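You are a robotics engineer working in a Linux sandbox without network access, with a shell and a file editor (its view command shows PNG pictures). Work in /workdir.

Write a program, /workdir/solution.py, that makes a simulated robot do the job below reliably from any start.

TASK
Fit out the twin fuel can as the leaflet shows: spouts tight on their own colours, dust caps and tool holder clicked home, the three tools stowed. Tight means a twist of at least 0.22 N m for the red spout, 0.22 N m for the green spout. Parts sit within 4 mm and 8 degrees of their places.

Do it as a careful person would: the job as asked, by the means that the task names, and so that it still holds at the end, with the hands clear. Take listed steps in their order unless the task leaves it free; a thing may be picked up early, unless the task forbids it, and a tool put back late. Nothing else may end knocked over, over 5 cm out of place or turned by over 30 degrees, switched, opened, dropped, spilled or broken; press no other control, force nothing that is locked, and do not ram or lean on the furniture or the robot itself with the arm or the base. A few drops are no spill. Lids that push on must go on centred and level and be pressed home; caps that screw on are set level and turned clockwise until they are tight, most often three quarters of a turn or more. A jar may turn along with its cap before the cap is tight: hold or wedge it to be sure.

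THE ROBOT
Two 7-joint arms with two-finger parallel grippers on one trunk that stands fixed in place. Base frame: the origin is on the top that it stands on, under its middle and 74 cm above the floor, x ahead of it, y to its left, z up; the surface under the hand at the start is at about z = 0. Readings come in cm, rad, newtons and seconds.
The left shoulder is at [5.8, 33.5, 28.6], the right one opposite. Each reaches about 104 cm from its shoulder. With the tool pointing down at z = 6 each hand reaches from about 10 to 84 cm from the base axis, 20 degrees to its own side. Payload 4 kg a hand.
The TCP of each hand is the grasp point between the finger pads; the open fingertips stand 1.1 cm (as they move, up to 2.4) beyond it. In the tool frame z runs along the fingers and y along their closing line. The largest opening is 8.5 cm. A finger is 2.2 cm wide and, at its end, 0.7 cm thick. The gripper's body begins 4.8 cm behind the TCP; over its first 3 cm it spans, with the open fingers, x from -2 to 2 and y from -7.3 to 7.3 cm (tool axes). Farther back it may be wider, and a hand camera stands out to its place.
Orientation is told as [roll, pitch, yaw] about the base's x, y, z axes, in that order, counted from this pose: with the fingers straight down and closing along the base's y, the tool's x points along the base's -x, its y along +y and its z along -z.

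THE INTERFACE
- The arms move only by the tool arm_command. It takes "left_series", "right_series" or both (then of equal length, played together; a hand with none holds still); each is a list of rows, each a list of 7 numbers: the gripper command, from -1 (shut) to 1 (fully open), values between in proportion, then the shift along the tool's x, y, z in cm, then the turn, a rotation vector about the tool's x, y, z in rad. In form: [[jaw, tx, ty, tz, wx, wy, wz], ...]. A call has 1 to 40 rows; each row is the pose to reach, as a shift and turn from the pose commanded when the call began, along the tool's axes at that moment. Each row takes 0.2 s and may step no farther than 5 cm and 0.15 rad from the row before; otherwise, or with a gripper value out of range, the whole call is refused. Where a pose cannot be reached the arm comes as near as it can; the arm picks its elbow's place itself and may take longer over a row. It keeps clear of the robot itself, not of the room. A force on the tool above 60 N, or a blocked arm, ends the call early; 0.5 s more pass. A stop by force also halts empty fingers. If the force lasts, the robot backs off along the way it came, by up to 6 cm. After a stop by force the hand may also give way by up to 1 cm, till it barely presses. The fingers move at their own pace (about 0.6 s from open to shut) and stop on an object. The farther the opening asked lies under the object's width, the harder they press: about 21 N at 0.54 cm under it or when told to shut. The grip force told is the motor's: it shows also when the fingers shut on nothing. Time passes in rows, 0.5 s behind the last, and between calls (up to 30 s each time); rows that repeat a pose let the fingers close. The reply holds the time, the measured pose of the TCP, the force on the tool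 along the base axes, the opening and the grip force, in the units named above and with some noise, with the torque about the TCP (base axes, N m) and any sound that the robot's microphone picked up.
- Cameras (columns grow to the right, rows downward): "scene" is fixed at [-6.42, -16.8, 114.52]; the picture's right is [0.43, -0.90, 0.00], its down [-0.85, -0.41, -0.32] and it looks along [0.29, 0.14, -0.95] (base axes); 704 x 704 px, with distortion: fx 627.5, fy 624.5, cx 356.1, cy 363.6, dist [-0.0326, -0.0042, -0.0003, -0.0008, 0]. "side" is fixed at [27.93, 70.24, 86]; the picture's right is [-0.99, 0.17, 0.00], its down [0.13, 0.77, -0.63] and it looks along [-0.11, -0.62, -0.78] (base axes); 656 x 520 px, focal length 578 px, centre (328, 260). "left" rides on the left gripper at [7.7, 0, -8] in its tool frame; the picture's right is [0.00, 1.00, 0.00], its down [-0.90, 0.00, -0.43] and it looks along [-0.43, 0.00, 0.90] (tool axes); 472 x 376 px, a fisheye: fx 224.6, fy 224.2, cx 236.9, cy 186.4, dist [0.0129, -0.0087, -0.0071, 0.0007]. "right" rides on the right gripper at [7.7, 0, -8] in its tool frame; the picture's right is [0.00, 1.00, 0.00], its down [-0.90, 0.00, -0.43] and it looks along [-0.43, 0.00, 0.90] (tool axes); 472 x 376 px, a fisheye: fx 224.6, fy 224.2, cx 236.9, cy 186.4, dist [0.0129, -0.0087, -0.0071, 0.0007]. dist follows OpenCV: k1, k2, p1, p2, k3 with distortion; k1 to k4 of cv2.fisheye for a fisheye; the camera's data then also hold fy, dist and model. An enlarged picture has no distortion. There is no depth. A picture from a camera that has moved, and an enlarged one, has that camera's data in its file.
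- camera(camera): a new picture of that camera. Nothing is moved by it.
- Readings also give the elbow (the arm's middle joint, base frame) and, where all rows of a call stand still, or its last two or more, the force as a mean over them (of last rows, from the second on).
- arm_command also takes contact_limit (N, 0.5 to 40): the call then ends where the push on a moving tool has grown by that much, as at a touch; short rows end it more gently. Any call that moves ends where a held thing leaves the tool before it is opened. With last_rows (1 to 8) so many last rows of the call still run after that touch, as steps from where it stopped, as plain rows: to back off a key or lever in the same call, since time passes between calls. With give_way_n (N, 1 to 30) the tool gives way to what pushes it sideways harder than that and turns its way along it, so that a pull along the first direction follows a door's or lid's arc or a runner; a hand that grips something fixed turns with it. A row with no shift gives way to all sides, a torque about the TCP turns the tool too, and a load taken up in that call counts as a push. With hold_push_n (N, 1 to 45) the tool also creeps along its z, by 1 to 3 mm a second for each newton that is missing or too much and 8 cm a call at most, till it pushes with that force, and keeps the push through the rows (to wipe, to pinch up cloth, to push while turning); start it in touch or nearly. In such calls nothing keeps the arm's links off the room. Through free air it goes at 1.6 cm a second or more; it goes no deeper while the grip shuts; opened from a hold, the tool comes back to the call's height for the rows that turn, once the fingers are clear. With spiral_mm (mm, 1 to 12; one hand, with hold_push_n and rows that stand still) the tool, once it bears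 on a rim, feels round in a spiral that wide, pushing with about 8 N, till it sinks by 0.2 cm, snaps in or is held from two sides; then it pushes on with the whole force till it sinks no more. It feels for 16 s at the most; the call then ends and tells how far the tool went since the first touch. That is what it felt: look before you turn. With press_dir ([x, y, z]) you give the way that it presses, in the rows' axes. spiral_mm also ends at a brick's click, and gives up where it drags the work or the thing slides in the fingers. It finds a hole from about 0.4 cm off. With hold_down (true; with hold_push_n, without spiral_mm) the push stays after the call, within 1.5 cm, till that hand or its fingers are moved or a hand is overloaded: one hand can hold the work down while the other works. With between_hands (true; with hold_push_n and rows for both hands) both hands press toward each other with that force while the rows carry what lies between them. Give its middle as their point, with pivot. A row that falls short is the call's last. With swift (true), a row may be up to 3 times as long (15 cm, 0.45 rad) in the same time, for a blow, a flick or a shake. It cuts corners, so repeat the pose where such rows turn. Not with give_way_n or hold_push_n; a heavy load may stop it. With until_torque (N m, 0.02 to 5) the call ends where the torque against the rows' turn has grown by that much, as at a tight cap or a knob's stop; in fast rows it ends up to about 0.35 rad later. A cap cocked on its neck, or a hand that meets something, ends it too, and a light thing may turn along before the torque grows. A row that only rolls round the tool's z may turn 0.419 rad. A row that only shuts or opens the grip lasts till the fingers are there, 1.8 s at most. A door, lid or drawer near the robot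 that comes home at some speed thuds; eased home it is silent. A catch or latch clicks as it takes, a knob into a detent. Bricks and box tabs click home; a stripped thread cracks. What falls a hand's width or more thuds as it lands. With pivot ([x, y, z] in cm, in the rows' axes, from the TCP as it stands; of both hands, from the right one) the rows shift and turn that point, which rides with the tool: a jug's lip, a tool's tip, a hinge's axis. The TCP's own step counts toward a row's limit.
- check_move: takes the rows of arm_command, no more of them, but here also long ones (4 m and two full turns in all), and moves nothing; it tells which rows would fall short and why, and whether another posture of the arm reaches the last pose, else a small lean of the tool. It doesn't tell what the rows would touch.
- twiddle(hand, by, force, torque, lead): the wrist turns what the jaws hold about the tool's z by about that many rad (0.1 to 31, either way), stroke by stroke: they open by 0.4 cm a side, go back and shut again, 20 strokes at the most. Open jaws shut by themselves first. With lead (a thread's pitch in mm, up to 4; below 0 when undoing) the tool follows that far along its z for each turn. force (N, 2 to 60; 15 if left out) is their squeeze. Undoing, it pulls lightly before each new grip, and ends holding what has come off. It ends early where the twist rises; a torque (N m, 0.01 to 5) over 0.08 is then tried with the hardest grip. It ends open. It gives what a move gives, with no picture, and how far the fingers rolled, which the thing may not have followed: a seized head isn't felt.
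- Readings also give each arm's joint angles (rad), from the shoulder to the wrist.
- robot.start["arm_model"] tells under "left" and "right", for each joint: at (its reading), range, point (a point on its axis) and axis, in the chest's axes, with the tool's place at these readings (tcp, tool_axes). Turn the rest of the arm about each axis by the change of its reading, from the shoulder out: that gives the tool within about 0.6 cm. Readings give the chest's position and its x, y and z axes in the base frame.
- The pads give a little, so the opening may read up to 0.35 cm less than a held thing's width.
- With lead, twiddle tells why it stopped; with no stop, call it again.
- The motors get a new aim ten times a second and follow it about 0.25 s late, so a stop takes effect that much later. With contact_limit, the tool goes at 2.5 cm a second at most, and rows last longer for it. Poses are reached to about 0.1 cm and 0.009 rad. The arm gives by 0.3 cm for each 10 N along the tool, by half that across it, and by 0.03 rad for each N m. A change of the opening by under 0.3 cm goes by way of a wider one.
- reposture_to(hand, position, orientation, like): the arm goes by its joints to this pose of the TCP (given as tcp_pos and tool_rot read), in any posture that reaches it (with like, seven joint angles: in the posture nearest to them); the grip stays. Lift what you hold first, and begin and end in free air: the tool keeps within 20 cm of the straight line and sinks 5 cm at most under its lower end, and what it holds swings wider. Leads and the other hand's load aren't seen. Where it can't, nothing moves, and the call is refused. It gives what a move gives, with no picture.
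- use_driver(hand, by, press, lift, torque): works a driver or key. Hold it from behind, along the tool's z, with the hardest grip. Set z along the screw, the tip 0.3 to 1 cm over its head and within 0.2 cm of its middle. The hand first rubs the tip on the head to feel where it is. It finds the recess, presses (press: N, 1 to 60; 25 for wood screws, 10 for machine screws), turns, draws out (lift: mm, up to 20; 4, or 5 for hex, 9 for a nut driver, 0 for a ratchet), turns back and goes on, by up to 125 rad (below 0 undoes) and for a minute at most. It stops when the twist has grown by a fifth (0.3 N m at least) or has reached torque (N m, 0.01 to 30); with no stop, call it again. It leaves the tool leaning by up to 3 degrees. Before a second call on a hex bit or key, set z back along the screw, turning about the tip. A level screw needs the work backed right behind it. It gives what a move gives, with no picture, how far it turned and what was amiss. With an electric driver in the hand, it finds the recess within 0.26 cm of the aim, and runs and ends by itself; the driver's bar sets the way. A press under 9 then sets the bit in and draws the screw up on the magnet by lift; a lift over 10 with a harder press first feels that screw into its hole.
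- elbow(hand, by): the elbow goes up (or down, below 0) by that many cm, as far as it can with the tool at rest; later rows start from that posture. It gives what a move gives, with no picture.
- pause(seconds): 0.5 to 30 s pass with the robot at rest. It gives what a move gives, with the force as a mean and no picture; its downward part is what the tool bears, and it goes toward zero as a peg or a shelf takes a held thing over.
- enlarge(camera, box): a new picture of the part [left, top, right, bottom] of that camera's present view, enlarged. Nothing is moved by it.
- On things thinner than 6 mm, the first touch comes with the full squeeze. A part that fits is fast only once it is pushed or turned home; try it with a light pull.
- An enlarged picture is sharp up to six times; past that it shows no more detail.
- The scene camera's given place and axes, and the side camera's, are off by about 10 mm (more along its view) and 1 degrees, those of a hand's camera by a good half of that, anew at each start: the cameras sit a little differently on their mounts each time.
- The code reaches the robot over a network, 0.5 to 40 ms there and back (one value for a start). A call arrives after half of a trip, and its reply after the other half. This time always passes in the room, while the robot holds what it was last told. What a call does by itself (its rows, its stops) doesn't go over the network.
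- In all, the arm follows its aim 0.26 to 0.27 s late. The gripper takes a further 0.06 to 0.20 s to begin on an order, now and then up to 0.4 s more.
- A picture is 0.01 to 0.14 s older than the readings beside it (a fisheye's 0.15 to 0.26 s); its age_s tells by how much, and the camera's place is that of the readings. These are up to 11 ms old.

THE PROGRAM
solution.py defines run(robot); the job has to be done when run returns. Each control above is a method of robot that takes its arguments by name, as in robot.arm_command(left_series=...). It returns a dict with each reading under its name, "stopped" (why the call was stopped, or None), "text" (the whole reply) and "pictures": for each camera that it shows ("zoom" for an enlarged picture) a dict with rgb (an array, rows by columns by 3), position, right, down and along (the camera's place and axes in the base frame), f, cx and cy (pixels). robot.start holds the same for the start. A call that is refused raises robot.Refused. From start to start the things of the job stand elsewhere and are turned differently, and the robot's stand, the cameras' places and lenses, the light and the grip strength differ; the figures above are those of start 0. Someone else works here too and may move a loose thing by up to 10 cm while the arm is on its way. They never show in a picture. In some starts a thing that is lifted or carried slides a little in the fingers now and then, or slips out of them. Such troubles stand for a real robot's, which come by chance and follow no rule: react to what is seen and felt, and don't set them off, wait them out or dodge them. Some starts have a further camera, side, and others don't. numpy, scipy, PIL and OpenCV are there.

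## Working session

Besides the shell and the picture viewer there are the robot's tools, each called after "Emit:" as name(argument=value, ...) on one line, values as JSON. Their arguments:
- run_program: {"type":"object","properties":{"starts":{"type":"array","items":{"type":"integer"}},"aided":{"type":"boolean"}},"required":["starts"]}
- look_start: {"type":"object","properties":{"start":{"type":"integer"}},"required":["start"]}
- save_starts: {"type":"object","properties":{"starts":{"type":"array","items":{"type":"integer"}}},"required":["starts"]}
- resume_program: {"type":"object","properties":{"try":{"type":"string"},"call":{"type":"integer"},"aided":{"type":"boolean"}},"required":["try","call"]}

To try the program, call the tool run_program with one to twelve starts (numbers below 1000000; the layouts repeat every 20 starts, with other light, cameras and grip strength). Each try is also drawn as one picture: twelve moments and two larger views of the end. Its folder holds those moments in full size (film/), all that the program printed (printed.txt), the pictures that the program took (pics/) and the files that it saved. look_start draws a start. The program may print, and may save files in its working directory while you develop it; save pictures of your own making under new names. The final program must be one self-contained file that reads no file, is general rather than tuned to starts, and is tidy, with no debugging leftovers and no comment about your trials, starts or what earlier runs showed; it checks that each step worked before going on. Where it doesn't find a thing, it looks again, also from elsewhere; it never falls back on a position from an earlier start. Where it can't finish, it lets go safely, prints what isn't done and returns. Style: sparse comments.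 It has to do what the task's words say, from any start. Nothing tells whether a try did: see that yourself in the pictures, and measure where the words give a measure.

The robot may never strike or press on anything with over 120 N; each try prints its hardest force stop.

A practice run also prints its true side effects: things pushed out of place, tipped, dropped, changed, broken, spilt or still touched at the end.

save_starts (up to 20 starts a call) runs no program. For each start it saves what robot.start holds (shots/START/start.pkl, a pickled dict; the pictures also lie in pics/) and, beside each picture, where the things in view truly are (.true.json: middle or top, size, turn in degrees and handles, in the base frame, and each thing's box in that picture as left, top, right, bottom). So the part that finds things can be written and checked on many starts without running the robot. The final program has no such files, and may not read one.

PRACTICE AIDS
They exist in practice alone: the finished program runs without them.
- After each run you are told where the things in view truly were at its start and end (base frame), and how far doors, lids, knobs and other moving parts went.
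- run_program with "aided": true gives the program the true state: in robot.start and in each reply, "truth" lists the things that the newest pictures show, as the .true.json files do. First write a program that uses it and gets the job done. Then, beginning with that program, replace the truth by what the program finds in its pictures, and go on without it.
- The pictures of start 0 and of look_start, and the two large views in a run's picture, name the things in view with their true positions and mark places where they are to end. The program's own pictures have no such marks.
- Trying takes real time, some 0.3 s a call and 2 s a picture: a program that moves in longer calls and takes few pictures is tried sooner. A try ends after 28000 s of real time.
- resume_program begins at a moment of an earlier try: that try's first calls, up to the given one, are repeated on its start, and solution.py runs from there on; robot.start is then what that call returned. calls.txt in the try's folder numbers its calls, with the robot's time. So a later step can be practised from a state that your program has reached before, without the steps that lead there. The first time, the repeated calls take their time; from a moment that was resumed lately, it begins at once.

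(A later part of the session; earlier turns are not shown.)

```bash
cd /workdir; cat src/10_geometry.py src/20_shapes.py
```

```text
"""Fits out the twin fuel can in the leaflet's order: sealing rings, strainers,
spouts, dust caps, tool holder, tools. Lengths are in cm, poses are 4 x 4."""
import functools
import itertools

import cv2
import numpy as np
from scipy.ndimage import gaussian_filter1d
from scipy.spatial.transform import Rotation

DOWN = np.diag([-1.0, 1.0, -1.0, 1.0])
inv = np.linalg.inv
norm = np.linalg.norm


class Trouble(Exception):
    """A step did not go as planned."""


class Refusal(Trouble):
    """The robot refused a call."""


class NoWay(Trouble):
    """An arm finds no free way to a posture."""


class Slipped(Trouble):
    """The thing is no longer in the fingers."""


# ---------------------------------------------------------------- geometry

def shift(x=0.0, y=0.0, z=0.0):
    x, y, z = np.broadcast_arrays(x, y, z)
    pose = np.tile(np.eye(4), x.shape + (1, 1))
    pose[..., :3, 3] = np.stack([x, y, z], -1)
    return pose


def turn(axis, angle):
    angle = np.asarray(angle, float)
    i, j = {"x": (1, 2), "y": (2, 0), "z": (0, 1)}[axis]
    pose = np.tile(np.eye(4), angle.shape + (1, 1))
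    pose[..., i, i] = pose[..., j, j] = np.cos(angle)
    pose[..., j, i] = np.sin(angle)
    pose[..., i, j] = -np.sin(angle)
    return pose


def motion(vector):
    """Pose from a shift and a rotation vector, six numbers."""
    vector = np.asarray(vector, float)
    pose = shift(vector[..., 0], vector[..., 1], vector[..., 2])
    rotation = Rotation.from_rotvec(vector[..., 3:].reshape(-1, 3)).as_matrix()
    pose[..., :3, :3] = rotation.reshape(vector.shape[:-1] + (3, 3))
    return pose


def vector_of(pose):
    return np.r_[pose[:3, 3], Rotation.from_matrix(pose[:3, :3]).as_rotvec()]


def compose(*stacks):
    """Every product of one pose from each stack."""
    return functools.reduce(lambda a, b: (a[:, None] @ b).reshape(-1, 4, 4), stacks)


def carry(pose, points):
    """Points (n, 3) through one pose or a stack of poses."""
    return points @ np.swapaxes(pose[..., :3, :3], -1, -2) + pose[..., None, :3, 3]


def angle_between(a, b):
    return np.arccos(np.clip(np.dot(a, b) / norm(a) / norm(b), -1, 1))


def tilt_of(pose):
    return np.arccos(np.clip(pose[2, 2], -1, 1))


def wrap(angle):
    return (angle + np.pi) % (2 * np.pi) - np.pi


def ring_of(count):
    return np.arange(count) * 2 * np.pi / count


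def grid(*axes):
    return np.stack(np.meshgrid(*axes, indexing="ij"), -1).reshape(-1, len(axes))


def span(reach, step):
    count = int(round(reach / step))
    return np.arange(-count, count + 1) * step


def aligned(pose, goal):
    """The goal's place and z axis, reached from pose by the least turn."""
    axis = np.cross(pose[:3, 2], goal[:3, 2])
    angle = angle_between(pose[:3, 2], goal[:3, 2])
    result = motion(np.r_[0, 0, 0, axis / max(norm(axis), 1e-9) * angle]) @ pose
    result[:3, 3] = goal[:3, 3]
    return result


def block(x, y, z, radius=0.0):
    """A solid: centre, half sizes and the radius of its upright corners."""
    low, high = np.array([x, y, z], float).T
    return np.r_[(low + high) / 2, (high - low) / 2 - [radius, radius, 0], radius]


def post(radius, z, x=0.0, y=0.0):
    return block((x - radius, x + radius), (y - radius, y + radius), z, radius)


def solid_distance(solids, points):
    """Signed distance from points (..., 3) to the nearest of the solids."""
    best = np.full(points.shape[:-1], np.inf)
    for solid in solids:
        x, y, z = np.moveaxis(np.abs(points - solid[:3]) - solid[3:6], -1, 0)
        flat = np.hypot(np.maximum(x, 0), np.maximum(y, 0)) + np.minimum(np.maximum(x, y), 0)
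        flat -= solid[6]
        outside = np.hypot(np.maximum(flat, 0), np.maximum(z, 0))
        best = np.minimum(best, outside + np.minimum(np.maximum(flat, z), 0))
    return best


# ---------------------------------------------------------------- shapes

def circle(radius, z, x=0.0, y=0.0, step=0.22):
    """An edge is a list of rows: a point and the edge's direction there."""
    a = ring_of(max(16, int(2 * np.pi * radius / step)))
    return np.c_[x + radius * np.cos(a), y + radius * np.sin(a), z + 0 * a,
                 -np.sin(a), np.cos(a), 0 * a]


def line(start, end, step=0.22):
    start, along = np.array(start, float), np.subtract(end, start)
    count = max(2, int(norm(along) / step))
    share = (np.arange(count)[:, None] + 0.5) / count
    return np.c_[start + share * along, np.tile(along / norm(along), (count, 1))]


def polyline(corners, step=0.22):
    return np.vstack([line(a, b, step) for a, b in zip(corners, corners[1:])])


def rectangle(x, y, z, step=0.22):
    return polyline([(x[i], y[j], z) for i, j in ((0, 0), (1, 0), (1, 1), (0, 1), (0, 0))], step)


def carry_edges(pose, rows):
    return np.c_[carry(pose, rows[:, :3]), rows[:, 3:] @ pose[:3, :3].T]


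def flanks(low, high, eye, step):
    """Outline of a cone about z, given by two (radius, z), as seen from eye."""
    (r0, z0), (r1, z1) = low, high
    cosine = (r0 + (r1 - r0) / (z1 - z0) * (eye[2] - z0)) / max(np.hypot(*eye[:2]), 1e-6)
    if abs(cosine) > 0.9:
        return np.zeros((0, 6))
    sides = np.arctan2(eye[1], eye[0]) + np.array([1, -1]) * np.arccos(cosine)
    return np.vstack([line((r0 * np.cos(a), r0 * np.sin(a), z0),
                           (r1 * np.cos(a), r1 * np.sin(a), z1), step) for a in sides])


def rod(start, end, radius):
    """A cylinder as a cone with its own frame."""
    along = np.subtract(end, start)
    mount = shift(*start) @ turn("z", np.arctan2(along[1], along[0]))
    mount = mount @ turn("y", angle_between(along, (0, 0, 1)))
    return (radius, 0), (radius, norm(along)), mount, 0.4 if norm(along) > 3 else 0.2


def hull_of(solid):
    rim = solid[6] * np.c_[np.cos(ring_of(12)), np.sin(ring_of(12)), np.zeros(12)]
    return (solid[:3] + solid[3:6] * grid(*[(-1, 1)] * 3)[:, None] + rim).reshape(-1, 3)


class Shape:
    """Solids for keeping clear of a thing, edges for finding it in pictures."""

    def __init__(self, solids, edges=(), cones=(), body=None, profile=()):
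        self.solids = np.array(solids)
        self.fixed_edges = np.vstack([np.zeros((0, 6)), *edges])
        self.outline = np.vstack([self.fixed_edges, *(circle(*each) for each in profile)])[:, :3]
        self.cones = cones
        self.body = body
        self.round = bool(profile)
        reach = self.solids[:, 3:6] + np.outer(self.solids[:, 6], [1, 1, 0])
        self.low = (self.solids[:, :3] - reach).min(0)
        self.high = (self.solids[:, :3] + reach).max(0)
        self.middle = (self.low + self.high) / 2
        self.corners = grid(*zip(self.low, self.high))
        self.hulls = [hull_of(solid) for solid in self.solids]

    def edges(self, eye):
        rows = [self.fixed_edges]
        for low, high, mount, step in self.cones:
            rows.append(carry_edges(mount, flanks(low, high, carry(inv(mount), eye[None])[0], step)))
        return np.vstack(rows)

    def contains(self, points):
        if self.body:
            return self.body(points)
        return solid_distance(self.solids, points) < -0.015

    def balls(self):
        """Balls (x, y, z, radius) that cover the solids."""
        balls = []
        for solid in self.solids:
            half = solid[3:6] + [solid[6], solid[6], 0]
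            radius = np.clip(half.min(), 0.6, 1.6)
            inner = np.maximum(half - radius, 0)
            axes = [np.linspace(-h, h, int(np.ceil(1.5 * h / radius)) + 1) for h in inner]
            centres = grid(*axes) + solid[:3]
            centres = centres[solid_distance([solid], centres) < 0.1 - 0.6 * min(radius, half.min())]
            balls.append(np.c_[centres, np.full(len(centres), 1.1 * radius)])
        return np.vstack(balls)


def lathe(profile, circles, solids, bore=0.0, skip=()):
    """A turned part from its outer profile of (radius, z)."""
    radii, heights = np.array(profile, float).T

    def body(points):
        radius = np.hypot(points[..., 0], points[..., 1])
        outer = np.interp(points[..., 2], heights, radii, left=0, right=0)
        return (radius < outer - 0.015) & (radius > bore + 0.015)

    cones = [(a, b, np.eye(4), 0.22) for a, b in zip(profile, profile[1:])
             if b[1] - a[1] > 0.5 and a not in skip]
    return Shape(solids, [circle(*c) for c in circles], cones, body, profile)


HALVES = {"red": (-13.24, 1.655), "green": (4.51, 13.22)}
NECK_X = {"red": -9.2, "green": 9.2}
FLANGE_TOP, NECK_TOP, RAIL_TOP = 16.7, 19.2, 15.2
HOLDER_SEAT = shift(0, -9.6, 8.5)
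HOLDER_TOP = 9.8


def can_shape():
    side, top, round_ = 6.74, 16.0, 1.34
    solids = [block(x, (-side, side), (0, top), round_) for x in HALVES.values()]
    solids += [block((-3.3, 4.85), (-6.93, 5), (1, 15.1)),
               block((-4.8, 4.2), (1.1, 3.1), (15, 21.6), 0.9),
               block((-1.5, 1.5), (-7.93, -7.58), (8.5, 14.2)),
               block((-1.0, 1.0), (-7.93, -7.58), (8.5, RAIL_TOP)),
               block((-2.2, 2.2), (-8.6, -6.9), (7.75, 8.5))]
    edges = [polyline([(-1.5, -7.93, 8.5), (-1.5, -7.93, 14.2), (-1.03, -7.93, RAIL_TOP),
                       (1.03, -7.93, RAIL_TOP), (1.5, -7.93, 14.2), (1.5, -7.93, 8.5)]),
             line((-1, -7.6, RAIL_TOP), (1, -7.6, RAIL_TOP)),
             line((-3.2, -6.93, 15.1), (4.7, -6.93, 15.1))]
    cones, cores, bores = [], [], []
    y, z = side - round_, top - round_
    for low, high in np.add(list(HALVES.values()), (round_, -round_)):
        cores.append(block((low, high), (-y, y), (0, z)))
        rim = [(low, -y, z), (high, -y, z), (high, y, z), (low, y, z)]
        for corner, following in zip(rim, rim[1:] + rim):
            cones += [rod(corner, following, round_), rod(corner, (*corner[:2], 4), round_)]
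    for x in NECK_X.values():
        solids += [post(2.75, (16, FLANGE_TOP), x), post(1.87, (16, NECK_TOP), x)]
        bores.append(post(1.6, (16, NECK_TOP + 1), x))
        edges += [circle(r, z, x) for r, z in
                  ((1.6, NECK_TOP), (1.85, NECK_TOP), (2.75, FLANGE_TOP), (2.75, 16))]
        cones.append(rod((x, 0, 17.4), (x, 0, 18.8), 1.95))

    def body(points):
        inner = np.minimum(solid_distance(cores, points) - round_, solid_distance(solids[2:], points))
        return (inner < -0.015) & (solid_distance(bores, points) > 0.015)

    return Shape(solids, edges, cones, body)


def holder_shape():
    top = HOLDER_TOP
    solids = [block((-6, 6), (-1.59, 1.59), (0, top))]
    edges = [rectangle((-6, 6), (-1.59, 1.59), top), rectangle((-6, 6), (-1.59, 1.59), 0, 0.4),
             rectangle((-2.74, 2.74), (-1.17, 1.17), top),
             circle(0.75, top, -4.5), circle(1.13, top, 4.5)]
    for side in (-1, 1):
        solids.append(block(sorted((side, 2 * side)), (1.5, 2.48), (0, 6.93)))
        edges += [line((6 * side, y, 0), (6 * side, y, top), 0.3) for y in (-1.59, 1.59)]
        edges += [line((x * side, 2.48, 0), (x * side, 2.48, 6.93), 0.4) for x in (0.97, 2.0)]
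        edges.append(polyline([(2 * side, 1.6, 6.93), (2 * side, 2.48, 6.93), (side, 2.48, 6.93)]))
    return Shape(solids, edges)


def wedge_shape():
    heights, halves = (0, 8, 11), (0.14, 1.07, 1.07)
    edges = [polyline([(x, side * y, z) for y, z in zip(halves, heights)])
             for x in (-2.59, 2.59) for side in (-1, 1)]
    edges += [rectangle((-2.59, 2.59), (-y, y), z) for y, z in ((0.14, 0), (1.07, 11))]

    def body(points):
        half = np.interp(points[..., 2], heights, halves, left=0, right=0)
        return (np.abs(points[..., 0]) < 2.57) & (np.abs(points[..., 1]) < half - 0.015)

    return Shape([block((-2.6, 2.6), (-0.6, 0.6), (0, 4)),
                  block((-2.6, 2.6), (-1.1, 1.1), (4, 11))], edges, body=body)


SPANNER_HEAD = 15.05


def spanner_shape():
    across = shift(z=SPANNER_HEAD) @ turn("y", np.pi / 2)
    edges = [polyline([(0.35, 0, 2.1), (0.4, 0, 1.3), (0.3, 0, 0), (-0.3, 0, 0),
                       (-0.4, 0, 1.3), (-0.35, 0, 2.1)], 0.12)]
    for radius, x in ((1.02, -3.4), (1.02, -1.0), (0.87, 0.7), (0.87, 2.45)):
        edges.append(carry_edges(across, circle(radius, x)))
    cones = [rod((0, 0, 2.1), (0, 0, 14.2), 0.35),
             rod((-3.4, 0, SPANNER_HEAD), (-1.0, 0, SPANNER_HEAD), 1.02),
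             rod((0.7, 0, SPANNER_HEAD), (2.45, 0, SPANNER_HEAD), 0.87)]

    def body(points):
        x, y, z = np.moveaxis(points, -1, 0)
        socket = np.interp(x, (-3.4, -1.0, -0.9, 0.6, 0.7, 2.45),
                           (1.0, 1.0, 0.8, 0.8, 0.85, 0.85), left=0, right=0)
        shaft = (np.hypot(x, y) < 0.33) & (z > 2.1) & (z < SPANNER_HEAD)
        return shaft | (np.hypot(y, z - SPANNER_HEAD) < socket)

    return Shape([post(0.4, (0, 14)), block((-3.4, 2.45), (-1.1, 1.1), (14, 16.1))],
                 edges, cones, body)


def tray_shape(x, y, height, rests):
    """A tray of half sizes x and y; its y runs away from the robot."""
    solids = [block((-x, x), (-y, y), (0, 0.4)), *rests]
    for side in (-1, 1):
        solids.append(block((-x, x), sorted((side * y, side * (y - 0.5))), (0, height)))
        solids.append(block(sorted((side * x, side * (x - 0.5))), (-y, y), (0, height)))
    edges = [line((1.5 - x, side * y, height), (x - 1.5, side * y, height), 0.8) for side in (-1, 1)]
    edges += [line((side * x, 1.5 - y, height), (side * x, y - 1.5, height), 0.8) for side in (-1, 1)]
    return Shape(solids, edges)


def leaflet_shape():
    solids = [block((-21, 21), (0.58 * z - 9.7, 9.7), (0, z + 2.65)) for z in np.arange(10) * 2.65]
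    edges = [line((-21, y, z), (21, y, z), 1.0)
             for y, z in ((-9.6, 0.3), (-5.1, 8.9), (-0.5, 16.4), (5.6, 26.5))]
    edges += [line((x, -9.6, 0.3), (x, 5.6, 26.5), 0.6) for x in (-21, 21)]
    return Shape(solids, edges, body=lambda points: points[..., 1] > 0.58 * points[..., 2] - 9)


WALL = Shape([block((-150, 150), (0, 30), (0, 29)), block((-150, 150), (-4, 30), (26, 29)),
              block((-150, 150), (4, 30), (0, 150))],
             [line((-40, y, z), (10, y, z), 1.0) for y, z in ((-0.1, 0), (-4.03, 26), (-4.03, 29))])
LEAFLET = leaflet_shape()
CAN = can_shape()
HOLDER = holder_shape()
WEDGE = wedge_shape()
SPANNER = spanner_shape()
RING = lathe([(2.6, 0), (2.6, 0.6)], [(r, z) for r in (2.08, 2.595) for z in (0.02, 0.58)],
             [post(2.6, (0, 0.6))], bore=2.08)
STRAINER = lathe([(1.25, 0), (1.4, 2.84), (1.9, 2.85), (1.9, 3.57)],
                 [(1.9, 2.85), (1.9, 3.56), (1.337, 3.6)],
                 [post(1.4, (0, 2.85)), post(1.9, (2.85, 3.6))], skip=[(1.25, 0)])
SPOUT = lathe([(2.45, 0), (2.45, 3.05), (1.05, 4.92), (0.95, 8.15), (1.25, 8.16), (1.25, 8.45),
               (0.85, 8.46), (0.85, 9.85), (0.7, 10)],
              [(2.45, 0), (2.44, 3.07), (1.25, 8.16), (1.25, 8.45), (0.85, 9.85), (0.55, 10)],
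              [post(2.5, (0, 3.6)), post(1.7, (3.6, 4.6)), post(1.2, (4.6, 8.45)),
               post(0.85, (8.45, 10))])
CAP = lathe([(1.25, 0), (1.25, 2), (1.05, 2.2)], [(1.25, 0), (1.25, 2), (1.05, 2.2)],
            [post(1.25, (0, 2.2))])
CRAYON = lathe([(0.5, 0), (0.79, 0.4), (0.79, 10.5)], [(0.5, 0), (0.79, 0.4), (0.79, 10.5)],
               [post(0.8, (0, 10.5))])
BLUE_TRAY = tray_shape(10, 14.5, 1.2, [
    block((x - 2.9, x + 2.9), (y - 0.25, y + 0.25), (0, 1.2))
    for x in (-4.2, 4.2) for y in (-10.05, -7.75)])
TOOL_TRAY = tray_shape(12.3, 14.5, 1.6, [
    block((-8.6, -4.6), (-1.4, -0.8), (0, 1.2)),
    *(block((-1.05, 1.45), (y - 0.35, y + 0.35), (0, 2)) for y in (-10.05, -4.35)),
    *(block((4, 9.2), (y - 0.3, y + 0.3), (0, 1.4)) for y in (-10.15, -4.3))])


class Thing:
    """Something on the table. A fitted part has a seat on the can and rides with it."""

    def __init__(self, name, shape, colour=None, pose=None):
        self.name, self.shape, self.colour, self.pose = name, shape, colour, pose
        self.seat = self.last_place = None
        self.riders = []

    def put(self, pose):
        if self.pose is not None:
            self.last_place = self.middle()
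        self.pose = pose
        for rider in self.riders:
            rider.put(None if pose is None else pose @ rider.seat)

    def middle(self, pose=None):
        return carry(self.pose if pose is None else pose, self.shape.middle[None])[0]

    def edges(self, eye):
        rows = [self.shape.edges(eye)]
        for rider in self.riders:
            rows.append(carry_edges(rider.seat, rider.edges(carry(inv(rider.seat), eye[None])[0])))
        return np.vstack(rows)
```

```bash
cd /workdir; cat src/30_arms.py src/50_hands.py
```

```text
# ---------------------------------------------------------------- arm model

UPPER_ARM, FOREARM, WRIST = 42.08, 31.43, 30.95
JOINT_LOW = np.array([-3.054, -2.199, -3.054, 0.035, -3.054, -2.042, -3.054])
JOINT_HIGH = np.array([3.054, 2.199, 3.054, 2.531, 3.054, 2.042, 3.054])
SWIVELS = span(1.4, 0.35)
OPEN = 8.5


def spin(axis, angle):
    return turn(axis, angle)[..., :3, :3]


def shoulder_of(side):
    return np.array([6.0, 33.0 * side, 28.57])


def forward(side, joints):
    """Elbow, wrist and tool pose at these joint angles."""
    q = np.moveaxis(joints, -1, 0)
    upper = spin("z", -side * q[0]) @ spin("y", q[1])
    fore = upper @ spin("z", side * q[2]) @ spin("y", q[3])
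    elbow = shoulder_of(side) + upper @ [0, 1.18 * side, UPPER_ARM]
    wrist = elbow + fore @ [0, -1.3 * side, FOREARM]
    tool = turn("z", side * q[6] + np.pi)
    tool[..., :3, :3] = fore @ spin("z", side * q[4]) @ spin("y", q[5]) @ tool[..., :3, :3]
    tool[..., :3, 3] = wrist + WRIST * tool[..., :3, 2]
    return elbow, wrist, tool


def postures(side, poses):
    """Joint angles (pose, posture, 7) for each elbow place and branch; nan where too far."""
    aim = (poses[:, :3, 3] - WRIST * poses[:, :3, 2] - shoulder_of(side))[:, None]
    swivel = SWIVELS[:, None]
    found = []
    for flip in (1, -1):
        wrist = aim
        for _ in range(3):
            reach = norm(wrist, axis=-1, keepdims=True)
            out = wrist / reach
            up = [0, 0, 1] - out * out[..., 2:]
            up /= norm(up, axis=-1, keepdims=True)
            cosine = (reach ** 2 - UPPER_ARM ** 2 - FOREARM ** 2) / (2 * UPPER_ARM * FOREARM)
            bend = np.arccos(np.clip(cosine, -1, 1))
            rise = np.arctan2(FOREARM * np.sin(bend), UPPER_ARM + FOREARM * np.cos(bend))
            link = np.cos(rise) * out + np.sin(rise) * (
                np.cos(swivel) * up + np.sin(swivel) * np.cross(out, up))
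            first = np.arctan2(flip * link[..., 1], flip * link[..., 0])
            second = flip * np.arccos(np.clip(link[..., 2], -1, 1))
            upper = spin("z", first) @ spin("y", second)
            rest = np.einsum("...ji,...j->...i", upper, wrist - UPPER_ARM * link)
            third = np.arctan2(rest[..., 1], rest[..., 0])
            fore = upper @ spin("z", third) @ spin("y", bend[..., 0])
            wrist = aim - side * (1.18 * upper[..., 1] - 1.3 * fore[..., 1])
        m = np.swapaxes(fore, -1, -2) @ poses[:, None, :3, :3]
        for sign in (1, -1):
            found.append(np.stack([
                -side * first, second, side * third, bend[..., 0],
                side * np.arctan2(sign * m[..., 1, 2], sign * m[..., 0, 2]),
                sign * np.arccos(np.clip(m[..., 2, 2], -1, 1)),
                side * np.arctan2(-sign * m[..., 2, 1], sign * m[..., 2, 0])], -1))
    return np.concatenate(found, 1)


def strain(side, joints):
    """How awkward the postures given by postures() are; inf at a joint's limit."""
    slack = np.minimum(joints - JOINT_LOW, JOINT_HIGH - joints)
    slack[..., 3] = np.minimum(slack[..., 3], joints[..., 3] - 0.3)
    cost = 8 * (np.maximum(0.45 - slack, 0) ** 2).sum(-1)
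    cost += 4 * np.maximum(0.35 - np.abs(joints[..., 5]), 0) ** 2
    cost += 0.5 * np.tile(side * SWIVELS + 0.25, 4) ** 2
    cost += 0.3 * (joints[..., 1] < 0) + 0.3 * (joints[..., 5] < 0)
    return np.where(slack.min(-1) > 0.08, cost, np.inf)


def fingertip(gap):
    """How far the fingertips stand beyond the TCP."""
    return np.sqrt(32.66 - (gap / 2 - 0.6) ** 2) - 3.28


def finger_balls(gap):
    tip, pad = fingertip(gap), gap / 2
    joint = np.array([0, pad + 2.5, tip - 5.3, 1.4])
    knuckle = np.array([0, 5.7 + 0.8 * gap / OPEN, -6.55 - 2.65 * gap / OPEN, 1.4])
    balls = [(x, pad + 0.35, tip - 0.35, 0.35) for x in (-0.72, -0.25, 0.25, 0.72)]
    balls += [(x, pad + 0.68, tip - back, 0.68) for x in (-0.45, 0.45) for back in (1.1, 2, 2.9)]
    balls += [(x, pad + 1.0, tip - 4.3, 1.0) for x in (-0.9, 0.9)]
    balls = np.array(balls + [joint, (joint + knuckle) / 2, knuckle])
    return np.vstack([balls, balls * [1, -1, 1, 1]])


PALM_BALLS = np.array([(0, y, -7.0, 2.2) for y in (-2.6, 0, 2.6)])
HOUSING_BALLS = np.array(
    [(0, 0, -10.5, 4.4), (0, 0, -14.5, 4.6), (-4.0, 0, -10.5, 2.8), (8.4, 0, -10.2, 3.0),
     (5.0, 0, -10.8, 2.2), (4.8, -2.5, -15.2, 3.3), (4.8, 2.5, -15.2, 3.3)]
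    + [(0, 0, -back, 5.6) for back in (19, 23, 27)])


def gripper_balls(gap):
    return np.vstack([finger_balls(gap), PALM_BALLS, HOUSING_BALLS])


def placed(poses, balls):
    centres = carry(poses, balls[:, :3])
    return np.concatenate([centres, np.broadcast_to(balls[:, 3:], centres.shape[:-1] + (1,))], -1)


def link_balls(start, end, shares, radius):
    centres = start[..., None, :] + np.array(shares)[:, None] * (end - start)[..., None, :]
    return np.concatenate([centres, np.full(centres.shape[:-1] + (1,), radius)], -1)


def arm_balls(side, joints):
    """Balls over the upper arm and the forearm, and the tool's pose."""
    elbow, wrist, tool = forward(side, joints)
    return (link_balls(shoulder_of(side), elbow, np.linspace(0.4, 1, 6), 6.5),
            link_balls(elbow, wrist, np.linspace(0.15, 1, 7), 6.2), tool)


def gap_between(a, b):
    """Least distance between two sets of balls (..., n, 4) and (..., m, 4)."""
    squares = ((a[..., :, None, :3] ** 2).sum(-1) + (b[..., None, :, :3] ** 2).sum(-1)
               - 2 * a[..., :3] @ np.swapaxes(b[..., :3], -1, -2))
    distance = np.sqrt(np.maximum(squares, 0)) - a[..., :, None, 3] - b[..., None, :, 3]
    return distance.min((-1, -2))


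TRUNK = Shape([post(5.2, (0, 5.5)), post(4, (0, 9)), block((-14, 7.8), (-3, 3), (8.5, 11.4)),
               *(post(3, (z, z + 6), 2 - 0.36 * z) for z in range(11, 55, 6)),
               block((-35, -2), (-14, 14), (55, 90)),
               post(5.5, (0, 34), 6, 33), post(5.5, (0, 34), 6, -33)])
TRAVEL_FLOOR = 10.0
UNSEEN = Shape([block((12, 100), (-70, 70), (0, 22)), block((56, 100), (-70, 70), (0, 29)),
                block((65, 100), (-70, 70), (0, 150))])


class Room:
    """What stands where, and how far balls keep from it."""

    def __init__(self):
        self.trunk = Thing("trunk", TRUNK, pose=np.eye(4))
        self.things = [self.trunk]

    def add(self, *description):
        self.things.append(Thing(*description))
        return self.things[-1]

    def placed(self, without=()):
        return [thing for thing in self.things if thing.pose is not None and thing not in without]

    def clearance(self, balls, without=(), horizon=4.0, floor=0.0):
        centres, radii = balls[..., :3], balls[..., 3]
        x, y, z = np.moveaxis(centres, -1, 0)
        free = np.minimum.reduce([z - floor, x + 30, 85 - np.abs(y)]) - radii
        for thing in self.placed(without):
            shape = thing.shape
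            local = (centres - thing.pose[:3, 3]) @ thing.pose[:3, :3]
            outside = np.maximum(shape.low - local, local - shape.high).max(-1)
            near = outside - radii < np.minimum(free, horizon)
            if near.any():
                distance = solid_distance(shape.solids, local[near]) - radii[near]
                free[near] = np.minimum(free[near], distance)
        return np.minimum(free.min(-1), horizon)
# ---------------------------------------------------------------- hands

class Hand:
    """One arm with its gripper and camera."""

    def __init__(self, robot, room, name, side):
        self.robot, self.room, self.name, self.side = robot, room, name, side
        self.other = None
        self.jaw = 1.0
        self.held = self.hold = self.width = None
        self.heard = 0
        self.lens = Lens(robot.start["pictures"][name])
        self.random = np.random.default_rng(0)
        self.read(robot.start)
        self.lens.nominal = inv(self.pose) @ camera_pose(robot.start["pictures"][name])

    def read(self, reply):
        key = self.name + "_"
        self.pose = shift(*reply[key + "tcp_pos"])
        self.pose[:3, :3] = Rotation.from_euler("xyz", reply[key + "tool_rot"]).as_matrix()
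        self.pose = self.pose @ DOWN
        self.joints = np.array(reply[key + "joint angles"], float)
        self.gap = reply[key + "finger_gap"]
        self.force = np.array(reply.get(key + "mean force", reply[key + "contact_force"]), float)
        self.torque = np.array(reply[key + "torque"], float)

    def call(self, control, **arguments):
        try:
            reply = getattr(self.robot, control)(**arguments)
        except self.robot.Refused as refusal:
            raise Refusal(f"{control} was refused: {refusal}") from None
        self.read(reply)
        self.other.read(reply)
        self.heard += any(sound in reply["text"].partition("heard:")[2] for sound in ("click", "snap"))
        for hand in (self, self.other):
            if hand.held and hand.gap < hand.width - max(0.5, 0.3 * hand.width):
                thing, hand.held = hand.held, None
                thing.last_place = hand.pose[:3, 3]
                raise Slipped(f"the {thing.name} left the fingers")
        return reply

    def held_pose(self):
        return self.pose @ self.hold

    def rest(self, seconds=0.5):
        return self.call("pause", seconds=seconds)

    def send(self, steps, **options):
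        rows = [[self.jaw, *map(float, step)] for step in steps]
        return self.call("arm_command", **{self.name + "_series": rows}, **options)

    def move(self, goal, pace=1.5, **options):
        """Goes straight to the pose, pace cm a row. Tells why it stopped, if it did."""
        while True:
            way = vector_of(inv(self.pose) @ goal)
            count = int(max(norm(way[:3]) / pace, norm(way[3:]) / 0.09)) + 1
            shares = np.arange(1, min(count, 40) + 1)[:, None] / count
            reply = self.send(shares * way, **options)
            if "out of reach" in reply["text"]:
                raise Trouble(f"the {self.name} arm fell short")
            if reply["stopped"] or count <= 40:
                return reply["stopped"]

    def glide(self, goal, pace=1.5):
        """A straight move through free air."""
        stopped = self.move(goal, pace)
        if stopped:
            raise Trouble(f"the {self.name} hand was stopped: {stopped}")

    def rise(self, height, pace=1.0):
        self.glide(shift(z=height) @ self.pose, pace)

    def settle(self, goal, point=(0, 0, 0), within=0.03):
        """Takes up the joints' play until a point of the tool is where the goal has it."""
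        point = shift(*point)
        for gain in (1.0, 0.8, 0.7, 0.6, 0.5):
            error = vector_of(inv(self.pose @ point) @ goal @ point)
            if norm(error[:3]) < within and norm(error[3:]) < within / 4:
                return
            self.glide(self.pose @ point @ motion(gain * error) @ inv(point))

    def open(self, gap):
        self.jaw = float(np.clip(2 * gap / OPEN - 1, -1, 1))
        self.held = None
        self.send(np.zeros((1, 6)))

    def shut(self):
        self.jaw = -1.0
        self.send(np.zeros((1, 6)))

    def balls(self):
        upper, fore, _ = arm_balls(self.side, self.joints)
        return np.vstack([upper, fore, self.tool_balls(self.pose)])

    def tool_balls(self, poses):
        balls = gripper_balls(max(self.gap, 0.0))
        if self.held:
            balls = np.vstack([balls, placed(self.hold, self.held.shape.balls())])
        return placed(poses, balls)

    def link_clearance(self, joints):
        """Room left round the arm's links, and between them and the gripper."""
        upper, fore, tool = arm_balls(self.side, joints)
        own = gap_between(upper, placed(tool, gripper_balls(OPEN)[::2]))
        return np.minimum(own, self.room.clearance(np.concatenate([upper, fore], -2)))

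    def clearance(self, joints):
        upper, fore, tool = arm_balls(self.side, joints)
        balls = self.tool_balls(tool)
        whole = np.concatenate([upper, fore, balls], -2)
        return np.minimum.reduce([self.room.clearance(whole, floor=TRAVEL_FLOOR),
                                  gap_between(upper, balls), gap_between(whole, self.other.balls())])

    def best_postures(self, *stages, fixed=None):
        """For each series of poses, the posture at its first pose that suits all, and its cost."""
        joints = [postures(self.side, poses) for poses in stages]
        cost = np.max([strain(self.side, q) for q in joints], 0)
        for a, b in zip(joints, joints[1:]):
            cost[np.abs(a - b).max(-1) > 1.2] = np.inf
        cost += 0.08 * np.abs(joints[0] - self.joints).max(-1)
        rows = np.arange(len(cost))[:, None]
        best = np.argsort(cost, 1)[:, :6]
        cost, joints = cost[rows, best], [q[rows, best] for q in joints]
        for q in joints:
            good = np.isfinite(cost)
            if good.any():
                free = self.link_clearance(q[good])
                if fixed is not None:
                    links = np.concatenate(arm_balls(self.side, q[good])[:2], -2)
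                    free = np.minimum(free, gap_between(links, fixed))
                cost[good] += np.where(free > 0.5, 0.05 * (4 - free) ** 2, np.inf)
        return joints[0][rows[:, 0], cost.argmin(1)], cost.min(1)

    def route(self, goal, margin=2.0):
        """Joint angles to pass through so that the arm keeps clear of everything."""
        start = self.joints
        ends = np.array([start, goal])
        at_ends = self.clearance(ends) - 0.15

        def clear(joints):
            away = np.abs(joints[:, None] - ends).max(-1)
            return self.clearance(joints) >= np.minimum((at_ends + 4 * away).min(1), margin)

        def joined(a, b):
            joints = np.linspace(a, b, int(np.abs(b - a).max() / 0.025) + 2)
            return clear(joints[::6]).all() and clear(joints).all()

        def length(*path):
            return sum(norm((b - a) * [2, 2, 1.5, 1.5, 1, 1, 0.5]) for a, b in zip(path, path[1:]))

        if joined(start, goal):
            return [goal]
        first, last = [], []
        for spread in (0.2, 0.3, 0.45, 0.6, 0.8, 1.0):
            shares = np.clip(self.random.uniform(-0.3, 1.3, (120, 1)), 0, 1)
            vias = start + shares * (goal - start) + self.random.normal(0, spread, (120, 7))
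            vias = np.clip(vias, JOINT_LOW + 0.2, JOINT_HIGH - 0.2)
            for via in sorted(vias[clear(vias)], key=lambda q: length(start, q, goal))[:40]:
                leaves, arrives = joined(start, via), joined(via, goal)
                if leaves and arrives:
                    return [via, goal]
                first += [via] * bool(leaves)
                last += [via] * bool(arrives)
            pairs = sorted(itertools.product(first, last), key=lambda p: length(start, *p, goal))
            for a, b in pairs[:40]:
                if joined(a, b):
                    return [a, b, goal]
        raise NoWay(f"no free way for the {self.name} arm")

    def swing(self, goal, splits=3):
        """One straight move of the joints, in parts where the tool would stray."""
        start = self.joints
        poses = forward(self.side, np.linspace(start, goal, 21))[2]
        path = poses[:, :3, 3]
        strays = norm(path - np.linspace(path[0], path[-1], 21), axis=1).max()
        sinks = min(path[0, 2], path[-1, 2]) - path[:, 2].min()
        if strays < 10 and sinks < 2.5:
            angles = Rotation.from_matrix((poses[-1] @ DOWN)[:3, :3]).as_euler("xyz")
            try:
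                reply = self.call("reposture_to", hand=self.name, position=path[-1].tolist(),
                                  orientation=angles.tolist(), like=goal.tolist())
                if reply["stopped"]:
                    raise Trouble(f"the {self.name} arm was stopped: {reply['stopped']}")
                return np.abs(self.joints - goal).max() < 0.15
            except Refusal:
                splits -= 1
        if splits < 0:
            for pose in poses[5::5]:
                self.glide(pose)
            return np.abs(self.joints - goal).max() < 0.4
        return self.swing((start + goal) / 2, splits) and self.swing(goal, splits)

    def travel(self, goal):
        """Goes by the joints to a posture, round whatever is in the way."""
        pose = forward(self.side, goal)[2]
        for _ in range(4):
            all(self.swing(joints) for joints in self.route(goal))
            if np.abs(self.pose - pose).max() < 0.5 and np.abs(self.joints - goal)[4:].max() < 1:
                return
        raise Trouble(f"the {self.name} arm does not take the posture asked for")

    def park(self):
        poses = shift(24, 56 * self.side, 42) @ turn("z", ring_of(8)) @ DOWN
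        if norm(self.pose[:3, 3] - poses[0, :3, 3]) > 2:
            joints, cost = self.best_postures(poses)
            self.travel(joints[cost.argmin()])

    def picture(self, points):
        """An enlarged picture that holds these points."""
        pixels = self.lens.pixels(carry(inv(self.pose), points))
        width, height = self.lens.size
        low, high = np.clip([pixels.min(0), pixels.max(0)], 0, (width, height))
        size = np.clip((high - low).max() + 16, 80, height)
        corner = np.clip((low + high - size) / 2, 0, (width - size, height - size))
        box = [int(value) for value in (*corner, *(corner + size))]
        picture = self.robot.enlarge(camera=self.name, box=box)["pictures"]["zoom"]
        robot_balls = np.vstack([placed(self.pose, np.vstack([finger_balls(self.gap), PALM_BALLS])),
                                 placed(self.other.pose, gripper_balls(self.other.gap)),
                                 *arm_balls(self.other.side, self.other.joints)[:2]])
        carried = {hand.held: hand.held_pose() for hand in (self, self.other) if hand.held}
        return View(picture, self.lens, robot_balls, carried)

    def viewpoints(self, target, eyes):
        """Postures that look at the target from each eye, past the fingers, and their costs."""
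        ahead = (target - eyes) / norm(target - eyes, axis=1, keepdims=True)
        frames = (shift(*eyes.T) @ turn("z", np.arctan2(ahead[:, 1], ahead[:, 0]))
                  @ turn("y", np.arccos(ahead[:, 2])))
        tool = turn("z", ring_of(8)) @ turn("y", 0.12) @ shift(*-self.lens.pose()[:3, 3])
        poses = compose(frames, tool)
        joints, cost = self.best_postures(poses)
        free = self.room.clearance(self.tool_balls(poses), floor=TRAVEL_FLOOR - 1)
        cost = np.where(free > 2.5, cost + 0.1 * (4 - free), np.inf).reshape(len(eyes), -1)
        best = np.arange(len(eyes)), cost.argmin(1)
        return joints.reshape(len(eyes), -1, 7)[best], cost[best]
```

```bash
cd /workdir; cat src/40_vision.py
```

```text
# ---------------------------------------------------------------- pictures

def camera_pose(picture):
    u, _, vt = np.linalg.svd(np.c_[picture["right"], picture["down"], picture["along"]])
    pose = shift(*picture["position"])
    pose[:3, :3] = u @ vt
    return pose


class Lens:
    """A hand's fisheye camera; error is how far it sits off its given place on the tool."""

    def __init__(self, picture):
        self.size = picture["rgb"].shape[1::-1]
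        self.focal = np.array([picture["f"], picture["fy"]])
        self.centre = np.array([picture["cx"], picture["cy"]])
        self.dist = np.array(picture["dist"])
        self.nominal = None
        self.error = np.zeros(6)

    def pose(self):
        return self.nominal @ motion(self.error)

    def pixels(self, points):
        local = carry(inv(self.pose()), points)
        radius = np.maximum(norm(local[:, :2], axis=1), 1e-9)
        angle = np.minimum(np.arctan2(radius, local[:, 2]), 1.2)
        bent = angle * np.polyval(np.r_[self.dist[::-1], 1], angle ** 2)
        return self.centre + self.focal * local[:, :2] * (bent / radius)[:, None]


def sample(image, pixels):
    return cv2.remap(image, pixels.astype(np.float32), None, cv2.INTER_LINEAR)


def ramp(value, low, high):
    return np.clip((value - low) / (high - low), 0, 1)


def edge_field(image, blur):
    """Direction of the edges as a doubled angle, of length near one at a clear edge."""
    image = cv2.GaussianBlur(image, (0, 0), blur)
    dx, dy = (cv2.Sobel(image, -1, *order) * ((blur + 0.5) / 3.2) for order in ((1, 0), (0, 1)))
    third = np.full((1, 3), 1 / 3)
    xx, yy, xy = (cv2.transform(a * b, third) for a, b in ((dx, dx), (dy, dy), (dx, dy)))
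    return (np.dstack([xx - yy, 2 * xy]) / (xx + yy + 150)[..., None]).astype(np.float32)


class View:
    """An enlarged picture of a hand's camera."""

    def __init__(self, picture, lens, robot_balls, carried):
        self.image = cv2.GaussianBlur(picture["rgb"].astype(np.float32), (0, 0), 0.7)
        self.size = np.array(self.image.shape[1::-1])
        self.focal = picture["f"]
        self.centre = np.array([picture["cx"], picture["cy"]])
        self.given = camera_pose(picture)
        self.lens, self.robot_balls, self.carried = lens, robot_balls, carried

    def pose(self):
        return self.given @ motion(self.lens.error)

    def eye(self):
        return self.pose()[:3, 3]

    def pixels(self, points, camera=None):
        camera = self.pose() if camera is None else camera
        local = (points - camera[:3, 3]) @ camera[:3, :3]
        return self.centre + self.focal * local[..., :2] / np.maximum(local[..., 2:], 0.5)

    def inside(self, pixels):
        return ((pixels > 4) & (pixels < self.size - 5)).all(-1)

    def scale(self, points):
        """Pixels to the cm at these points."""
        camera = self.pose()
        return self.focal / np.maximum((points - camera[:3, 3]) @ camera[:3, 2], 0.5)

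    def normals(self, poses, rows):
        """Where the rows of an edge lie in the picture, and the direction across them."""
        pixels = self.pixels(carry(poses, rows[:, :3]))
        along = self.pixels(carry(poses, rows[:, :3] + 0.01 * rows[:, 3:])) - pixels
        along /= norm(along, axis=-1, keepdims=True) + 1e-9
        return pixels, along[..., ::-1] * [1, -1]

    def tint(self, colour):
        """How much each pixel looks like the colour, 0 to 1."""
        levels = self.image.reshape(-1, 3)[::7]
        dull = levels[np.ptp(levels, axis=1) < 0.3 * levels.max(1)]
        grey = np.median(dull if len(dull) > 500 else levels, 0) + 1
        red, green, blue = np.moveaxis((self.image + 4) / (grey + 4), -1, 0)
        most, least = np.maximum.reduce([red, green, blue]), np.minimum.reduce([red, green, blue])
        patch = np.ones((int(self.focal / 14) | 1,) * 2)
        if colour == "red":
            value = ramp(1 - green / red, 0.15, 0.4) * ramp((green - blue) / red, 0.22, 0.12)
        elif colour == "green":
            value = ramp(1 - np.maximum(red, blue) / green, 0.04, 0.16)
        elif colour == "blue":
            value = ramp(1 - red / blue, 0.15, 0.4) * ramp(1 - green / blue, 0.03, 0.15)
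        elif colour == "orange":
            value = np.maximum(ramp(green / red, 0.9, 0.8) * ramp((green - blue) / red, 0.08, 0.16),
                               ramp(blue / green, 0.76, 0.66) * ramp(red / green, 0.85, 0.93))
        elif colour == "beige":
            value = ramp(1 - blue / red, 0.08, 0.16) * ramp(green / red, 0.8, 0.88)
        elif colour == "white":
            value = ramp(least / cv2.morphologyEx(least, cv2.MORPH_OPEN, patch), 1.1, 1.5)
        else:
            value = ramp(most / cv2.morphologyEx(most, cv2.MORPH_CLOSE, patch), 0.85, 0.55)
        return value.astype(np.float32)

    def open_pixels(self, things):
        """One where neither the robot nor these things are in the picture."""
        mask = np.ones(self.size[::-1], np.float32)
        camera = self.pose()
        poses = {thing: thing.pose for thing in things} | self.carried
        hulls = [carry(pose, corners) for thing, pose in poses.items() for corners in thing.shape.hulls]
        hulls += [ball[:3] + ball[3] * BALL for ball in self.robot_balls]
        for points in hulls:
            points = points[(points - camera[:3, 3]) @ camera[:3, 2] > 1]
            if len(points):
                pixels = np.clip(self.pixels(points, camera), -3000, 3000)
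                cv2.fillConvexPoly(mask, cv2.convexHull(np.rint(pixels).astype(np.int32)), 0)
        return cv2.erode(mask, np.ones((3, 3)))

    def nearest_edges(self, pixels, normals, reach):
        """How far along each normal an edge lies, and how clear it is."""
        steps = span(reach + 3, 0.5)
        lines = pixels[:, None] + normals[:, None] * steps[:, None]
        along = (normals[:, ::-1] * [1, -1])[:, None]
        strips = np.array([sample(self.image, lines + k * along) for k in (-2, -1, 0, 1, 2)])
        slope = norm(gaussian_filter1d(strips.mean(0), 1.3, axis=1, order=1), axis=2)
        before, here, after = slope[:, :-2], slope[:, 1:-1], slope[:, 2:]
        peak = (here > before) & (here >= after) & (np.abs(steps[1:-1]) <= reach)
        worth = peak * here / (here + 4) * np.exp(-(steps[1:-1] / reach) ** 2)
        best = np.arange(len(pixels)), worth.argmax(1)
        before, here, after = before[best], here[best], after[best]
        offset = steps[1:-1][best[1]] + 0.25 * (before - after) / (before - 2 * here + after - 1e-6)
        askew = norm(gaussian_filter1d(strips[4] - strips[0], 1.3, axis=1)[:, 1:-1][best], axis=1)
        clear = peak[best] * ramp(here, 0.7, 2.5) * ramp(askew / (8 * here + 1e-6), 0.9, 0.5)
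        return np.where(peak[best], offset, 0), clear


# ---------------------------------------------------------------- finding

BALL = np.array([p / norm(p) for p in grid(*[(-1, 0, 1)] * 3) if p.any()])
SIGHT = np.r_[np.arange(0.1, 1.5, 0.08), np.arange(1.5, 6, 0.25), np.arange(6, 30, 0.6)]


def in_sight(points, eye, poses):
    """Which of the points the eye sees past the things at their poses."""
    length = norm(eye - points, axis=1, keepdims=True)
    ways = points[:, None] + (eye - points)[:, None] * np.minimum(SIGHT / length, 1)[..., None]
    seen = np.ones(len(points), bool)
    for thing, pose in poses.items():
        local = carry(inv(pose), ways)
        near = ((local > thing.shape.low) & (local < thing.shape.high)).all(-1) & seen[:, None]
        if near.any():
            near[near] = thing.shape.contains(local[near])
            seen &= ~near.any(1)
    return seen


def visible_edges(room, thing, pose, view):
    """Rows of the thing's edges that the view would show with the thing at this pose."""
    eye = view.eye()
    rows = thing.edges(carry(inv(pose), eye[None])[0])
    rows = rows[view.inside(view.pixels(carry(pose, rows[:, :3])))]
    points = carry(pose, rows[:, :3])
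    length = norm(eye - points, axis=1, keepdims=True)
    rays = (eye - points) / length
    seen = np.abs(((rows[:, 3:] @ pose[:3, :3].T) * rays).sum(1)) < 0.97
    offsets = view.robot_balls[:, :3] - points[:, None]
    ahead = np.clip((offsets * rays[:, None]).sum(-1), 0, length)
    seen &= (norm(offsets - ahead[..., None] * rays[:, None], axis=-1)
             > view.robot_balls[:, 3] + 0.05).all(1)
    poses = {other: other.pose for other in room.placed() if other.shape is not UNSEEN}
    poses |= view.carried | {thing: pose} | {rider: pose @ rider.seat for rider in thing.riders}
    return rows[seen][in_sight(points[seen], eye, poses)]


def edge_scores(view, rows, poses, step, mask=1.0):
    """For each pose, the sum of how well the picture's edges agree with the rows."""
    blur = 0.45 * step * np.median(view.scale(carry(poses[len(poses) // 2], rows[:, :3])))
    field = edge_field(view.image, float(np.clip(blur, 0.5, 8))) * np.atleast_3d(mask)
    scores = []
    for part in np.array_split(poses, len(poses) // 2000 + 1):
        pixels, normals = view.normals(part, rows)
        x, y = np.moveaxis(normals, -1, 0)
        values = sample(field, pixels)
        scores.append((values[..., 0] * (x * x - y * y) + values[..., 1] * 2 * x * y).sum(1))
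    return np.concatenate(scores)


def favourite(room, thing, views, poses, step):
    """The pose that the edges favour; all lie within sight of the middle one."""
    scores = -1e-6 * np.abs(np.arange(len(poses)) - len(poses) // 2)
    for view in views:
        rows = visible_edges(room, thing, poses[len(poses) // 2], view)
        if len(rows) > 5:
            every = len(rows) // 120 + 1
            scores += every * edge_scores(view, rows[::every], poses, step)
    return poses[scores.argmax()]


def nudges(centre, reach, step, turns=(0.0,), lifts=(0.0,)):
    """Shifts, and turns about an upright axis through the centre."""
    x, y, z, yaw = grid(span(reach, step), span(reach, step), lifts, turns).T
    return shift(*(centre + np.c_[x, y, z]).T) @ turn("z", yaw) @ shift(*-centre)


class Fit:
    """A thing's pose drawn onto the edges in the views, from a guess.

    spread is how far each of the six numbers of a motion in frame may stray from pose. With lens
    that lens is fitted too, helped by hints: the pose that each view alone suggests. support tells
    which share of the edges was found in place, doubt what stays unsure of the six numbers.
    """

    def __init__(self, room, thing, views, pose, frame, spread, guess=None, reach=0.3,
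                 lens=None, hints=()):
        self.start, self.frame, self.lens = pose, frame, lens
        self.pose = pose if guess is None else guess
        self.spread = np.r_[spread, np.repeat([1.0, 0.015], 3) if lens else []]
        self.values = np.r_[vector_of(inv(frame) @ self.pose @ inv(pose) @ frame),
                            lens.error if lens else []]
        if hints:
            self.solve([self.hinted(room, thing, *pair) for pair in zip(views, hints)])
        for share in (1, 0.7, 0.5, 0.35, 0.2, 0.15):
            if share in (1, 0.35):
                rows = [visible_edges(room, thing, self.pose, view) for view in views]
            self.solve([self.matched(*pair, share * reach) for pair in zip(views, rows)])
        matches = [self.matched(*pair, 0.06) for pair in zip(views, rows)]
        self.count = sum(map(len, rows))
        self.support = sum(match[-1].sum() for match in matches) / (self.count + 10)

    def hinted(self, room, thing, view, pose):
        rows = visible_edges(room, thing, pose, view)
        pixels, normals = view.normals(pose, rows)
        return view, rows, pixels, normals, np.full(len(rows), 8.0), np.ones(len(rows))

    def matched(self, view, rows, reach):
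        pixels, normals = view.normals(self.pose, rows)
        if not len(rows):
            return view, rows, pixels, normals, np.ones(0), np.ones(0)
        scale = np.median(view.scale(carry(self.pose, rows[:, :3])))
        offset, clear = view.nearest_edges(pixels, normals, np.clip(reach * scale, 1.5, 30))
        noise = np.full(len(rows), np.hypot(0.4, (0.01 + 0.15 * reach) * scale))
        return view, rows, pixels + offset[:, None] * normals, normals, noise, clear

    def pose_at(self, values):
        return self.frame @ motion(values[:6]) @ inv(self.frame) @ self.start

    def misses(self, matches, values):
        pose, result = self.pose_at(values), []
        for view, rows, pixels, normals, noise, _ in matches:
            camera = view.given @ motion(values[6:] if view.lens is self.lens else view.lens.error)
            miss = view.pixels(carry(pose, rows[:, :3]), camera) - pixels
            result.append((miss * normals).sum(1) / noise)
        return np.concatenate(result)

    def solve(self, matches):
        clear = np.concatenate([match[-1] for match in matches])
        misses = self.misses(matches, self.values)
        slopes = np.array([self.misses(matches, self.values + nudge) - misses
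                           for nudge in 1e-4 * np.eye(len(self.values))]).T / 1e-4
        change = np.zeros(len(self.values))
        for width in (9, 4, 2, 2):
            weighted = slopes.T * 0.25 * clear / (1 + (misses + slopes @ change) ** 2 / width) ** 1.5
            normal = weighted @ slopes + np.diag(self.spread ** -2.0)
            change = -np.linalg.solve(normal, weighted @ misses + self.values / self.spread ** 2)
        self.values = self.values + change
        self.doubt = np.sqrt(np.diag(inv(normal)))[:6]
        self.pose = self.pose_at(self.values)
        if self.lens:
            self.lens.error = self.values[6:]


CELL = 0.4
CELLS = np.dstack(np.meshgrid(38 + span(42, CELL), span(58, CELL), indexing="ij"))


class Hull:
    """Where in space wide views agree on a colour or on edges, layer by layer."""

    def __init__(self, views, hiding):
        self.views = views
        self.masks = [view.open_pixels(hiding) for view in views]
        self.tints, self.layers = {}, {}

    def layer(self, cue, z):
        """For each cell at this height the views' mean times a weight, and that weight."""
        if (cue, z) not in self.layers:
            points, total = np.dstack([CELLS, np.full(CELLS.shape[:2], z)]), 0
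            for view, mask in zip(self.views, self.masks):
                pixels = view.pixels(points).astype(np.float32)
                if cue == "edges":
                    level = sample(view.image, cv2.resize(pixels, None, fx=2, fy=2))
                    values = cv2.resize(edge_field(level, 0.5), None, fx=0.5, fy=0.5)
                else:
                    if (cue, view) not in self.tints:
                        self.tints[cue, view] = view.tint(cue)
                    values = sample(self.tints[cue, view], pixels)
                total += np.dstack([values, np.ones_like(pixels[..., 0])]) * sample(mask, pixels)[..., None]
            mean, weight = total[..., :-1] / (total[..., -1:] + 0.2), np.minimum(total[..., -1:], 2)
            self.layers[cue, z] = np.dstack([weight * (mean if cue == "edges" else mean ** 2), weight + 0.1])
        return self.layers[cue, z]

    def colour_scores(self, colour, shape, pose):
        """Agreement within the shape less that round it, with the pose shifted to each cell."""
        corners = carry(pose, shape.corners)
        axis = span(np.abs(corners[:, :2]).max() + 1.2, CELL)
        low, high = corners[:, 2].min(), corners[:, 2].max()
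        count = int(np.clip((high - low) / 0.9, 1, 5))
        sums = 0
        for z in np.round(low + (np.arange(count) + 0.5) / count * (high - low), 1):
            points = carry(inv(pose), grid(axis, axis, [z]))
            inner = shape.contains(points).reshape(len(axis), -1).astype(np.float32)
            outer = cv2.dilate(inner, np.ones((5, 5))) - inner
            sums += np.array([cv2.filter2D(self.layer(colour, z), -1, kernel,
                                           borderType=cv2.BORDER_CONSTANT) for kernel in (inner, outer)])
        within, around = sums[..., 0] / (sums[..., 1] + 1)
        return within - around

    def edge_scores(self, shape, pose):
        """Agreement with the level edges that the shape shows from above."""
        eye = carry(inv(pose), carry(pose, shape.middle[None]) + [0, 0, 50])[0]
        rows = shape.edges(eye)
        rays = (eye - rows[:, :3]) / norm(eye - rows[:, :3], axis=1, keepdims=True)
        rows = rows[~shape.contains(rows[:, None, :3] + rays[:, None] * SIGHT[:, None]).any(1)]
        rows = carry_edges(pose, rows)
        rows = rows[(np.abs(rows[:, 5]) < 0.5) & (rows[:, 2] > rows[:, 2].max() - 3)]
        margin = int(np.abs(rows[:, :2]).max() / CELL) + 2
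        padded, total = {}, 0
        for x, y, z, along_x, along_y, _ in rows[::len(rows) // 70 + 1]:
            z = round(round(z / CELL) * CELL, 1)
            if z not in padded:
                padded[z] = np.pad(self.layer("edges", z), [(margin, margin)] * 2 + [(0, 0)])
            i, j = margin + round(x / CELL), margin + round(y / CELL)
            mix = np.float32([[along_x ** 2 - along_y ** 2, -2 * along_x * along_y, 0], [0, 0, 1]])
            total += cv2.transform(padded[z][i:i + len(CELLS), j:j + CELLS.shape[1]], mix)
        return total[..., 0] / (total[..., 1] + 0.3 * min(len(rows), 70))

    def candidates(self, cues, poses, count):
        """The best few places by the cues, each a shape with a colour or "edges", and their scores."""
        scores = np.ones((len(poses), *CELLS.shape[:2]), np.float32)
        for score, pose in zip(scores, poses):
            for cue, shape in cues:
                value = (self.edge_scores(shape, pose) if cue == "edges"
                         else self.colour_scores(cue, shape, pose))
                score *= np.maximum(value, 0) ** (1 / len(cues))
        best, found = scores.max(0), []
        for _ in range(count):
            i, j = np.unravel_index(best.argmax(), best.shape)
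            found.append((best[i, j], shift(*CELLS[i, j]) @ poses[scores[:, i, j].argmax()]))
            cv2.circle(best, (int(j), int(i)), 7, -1.0, -1)
        return found
```

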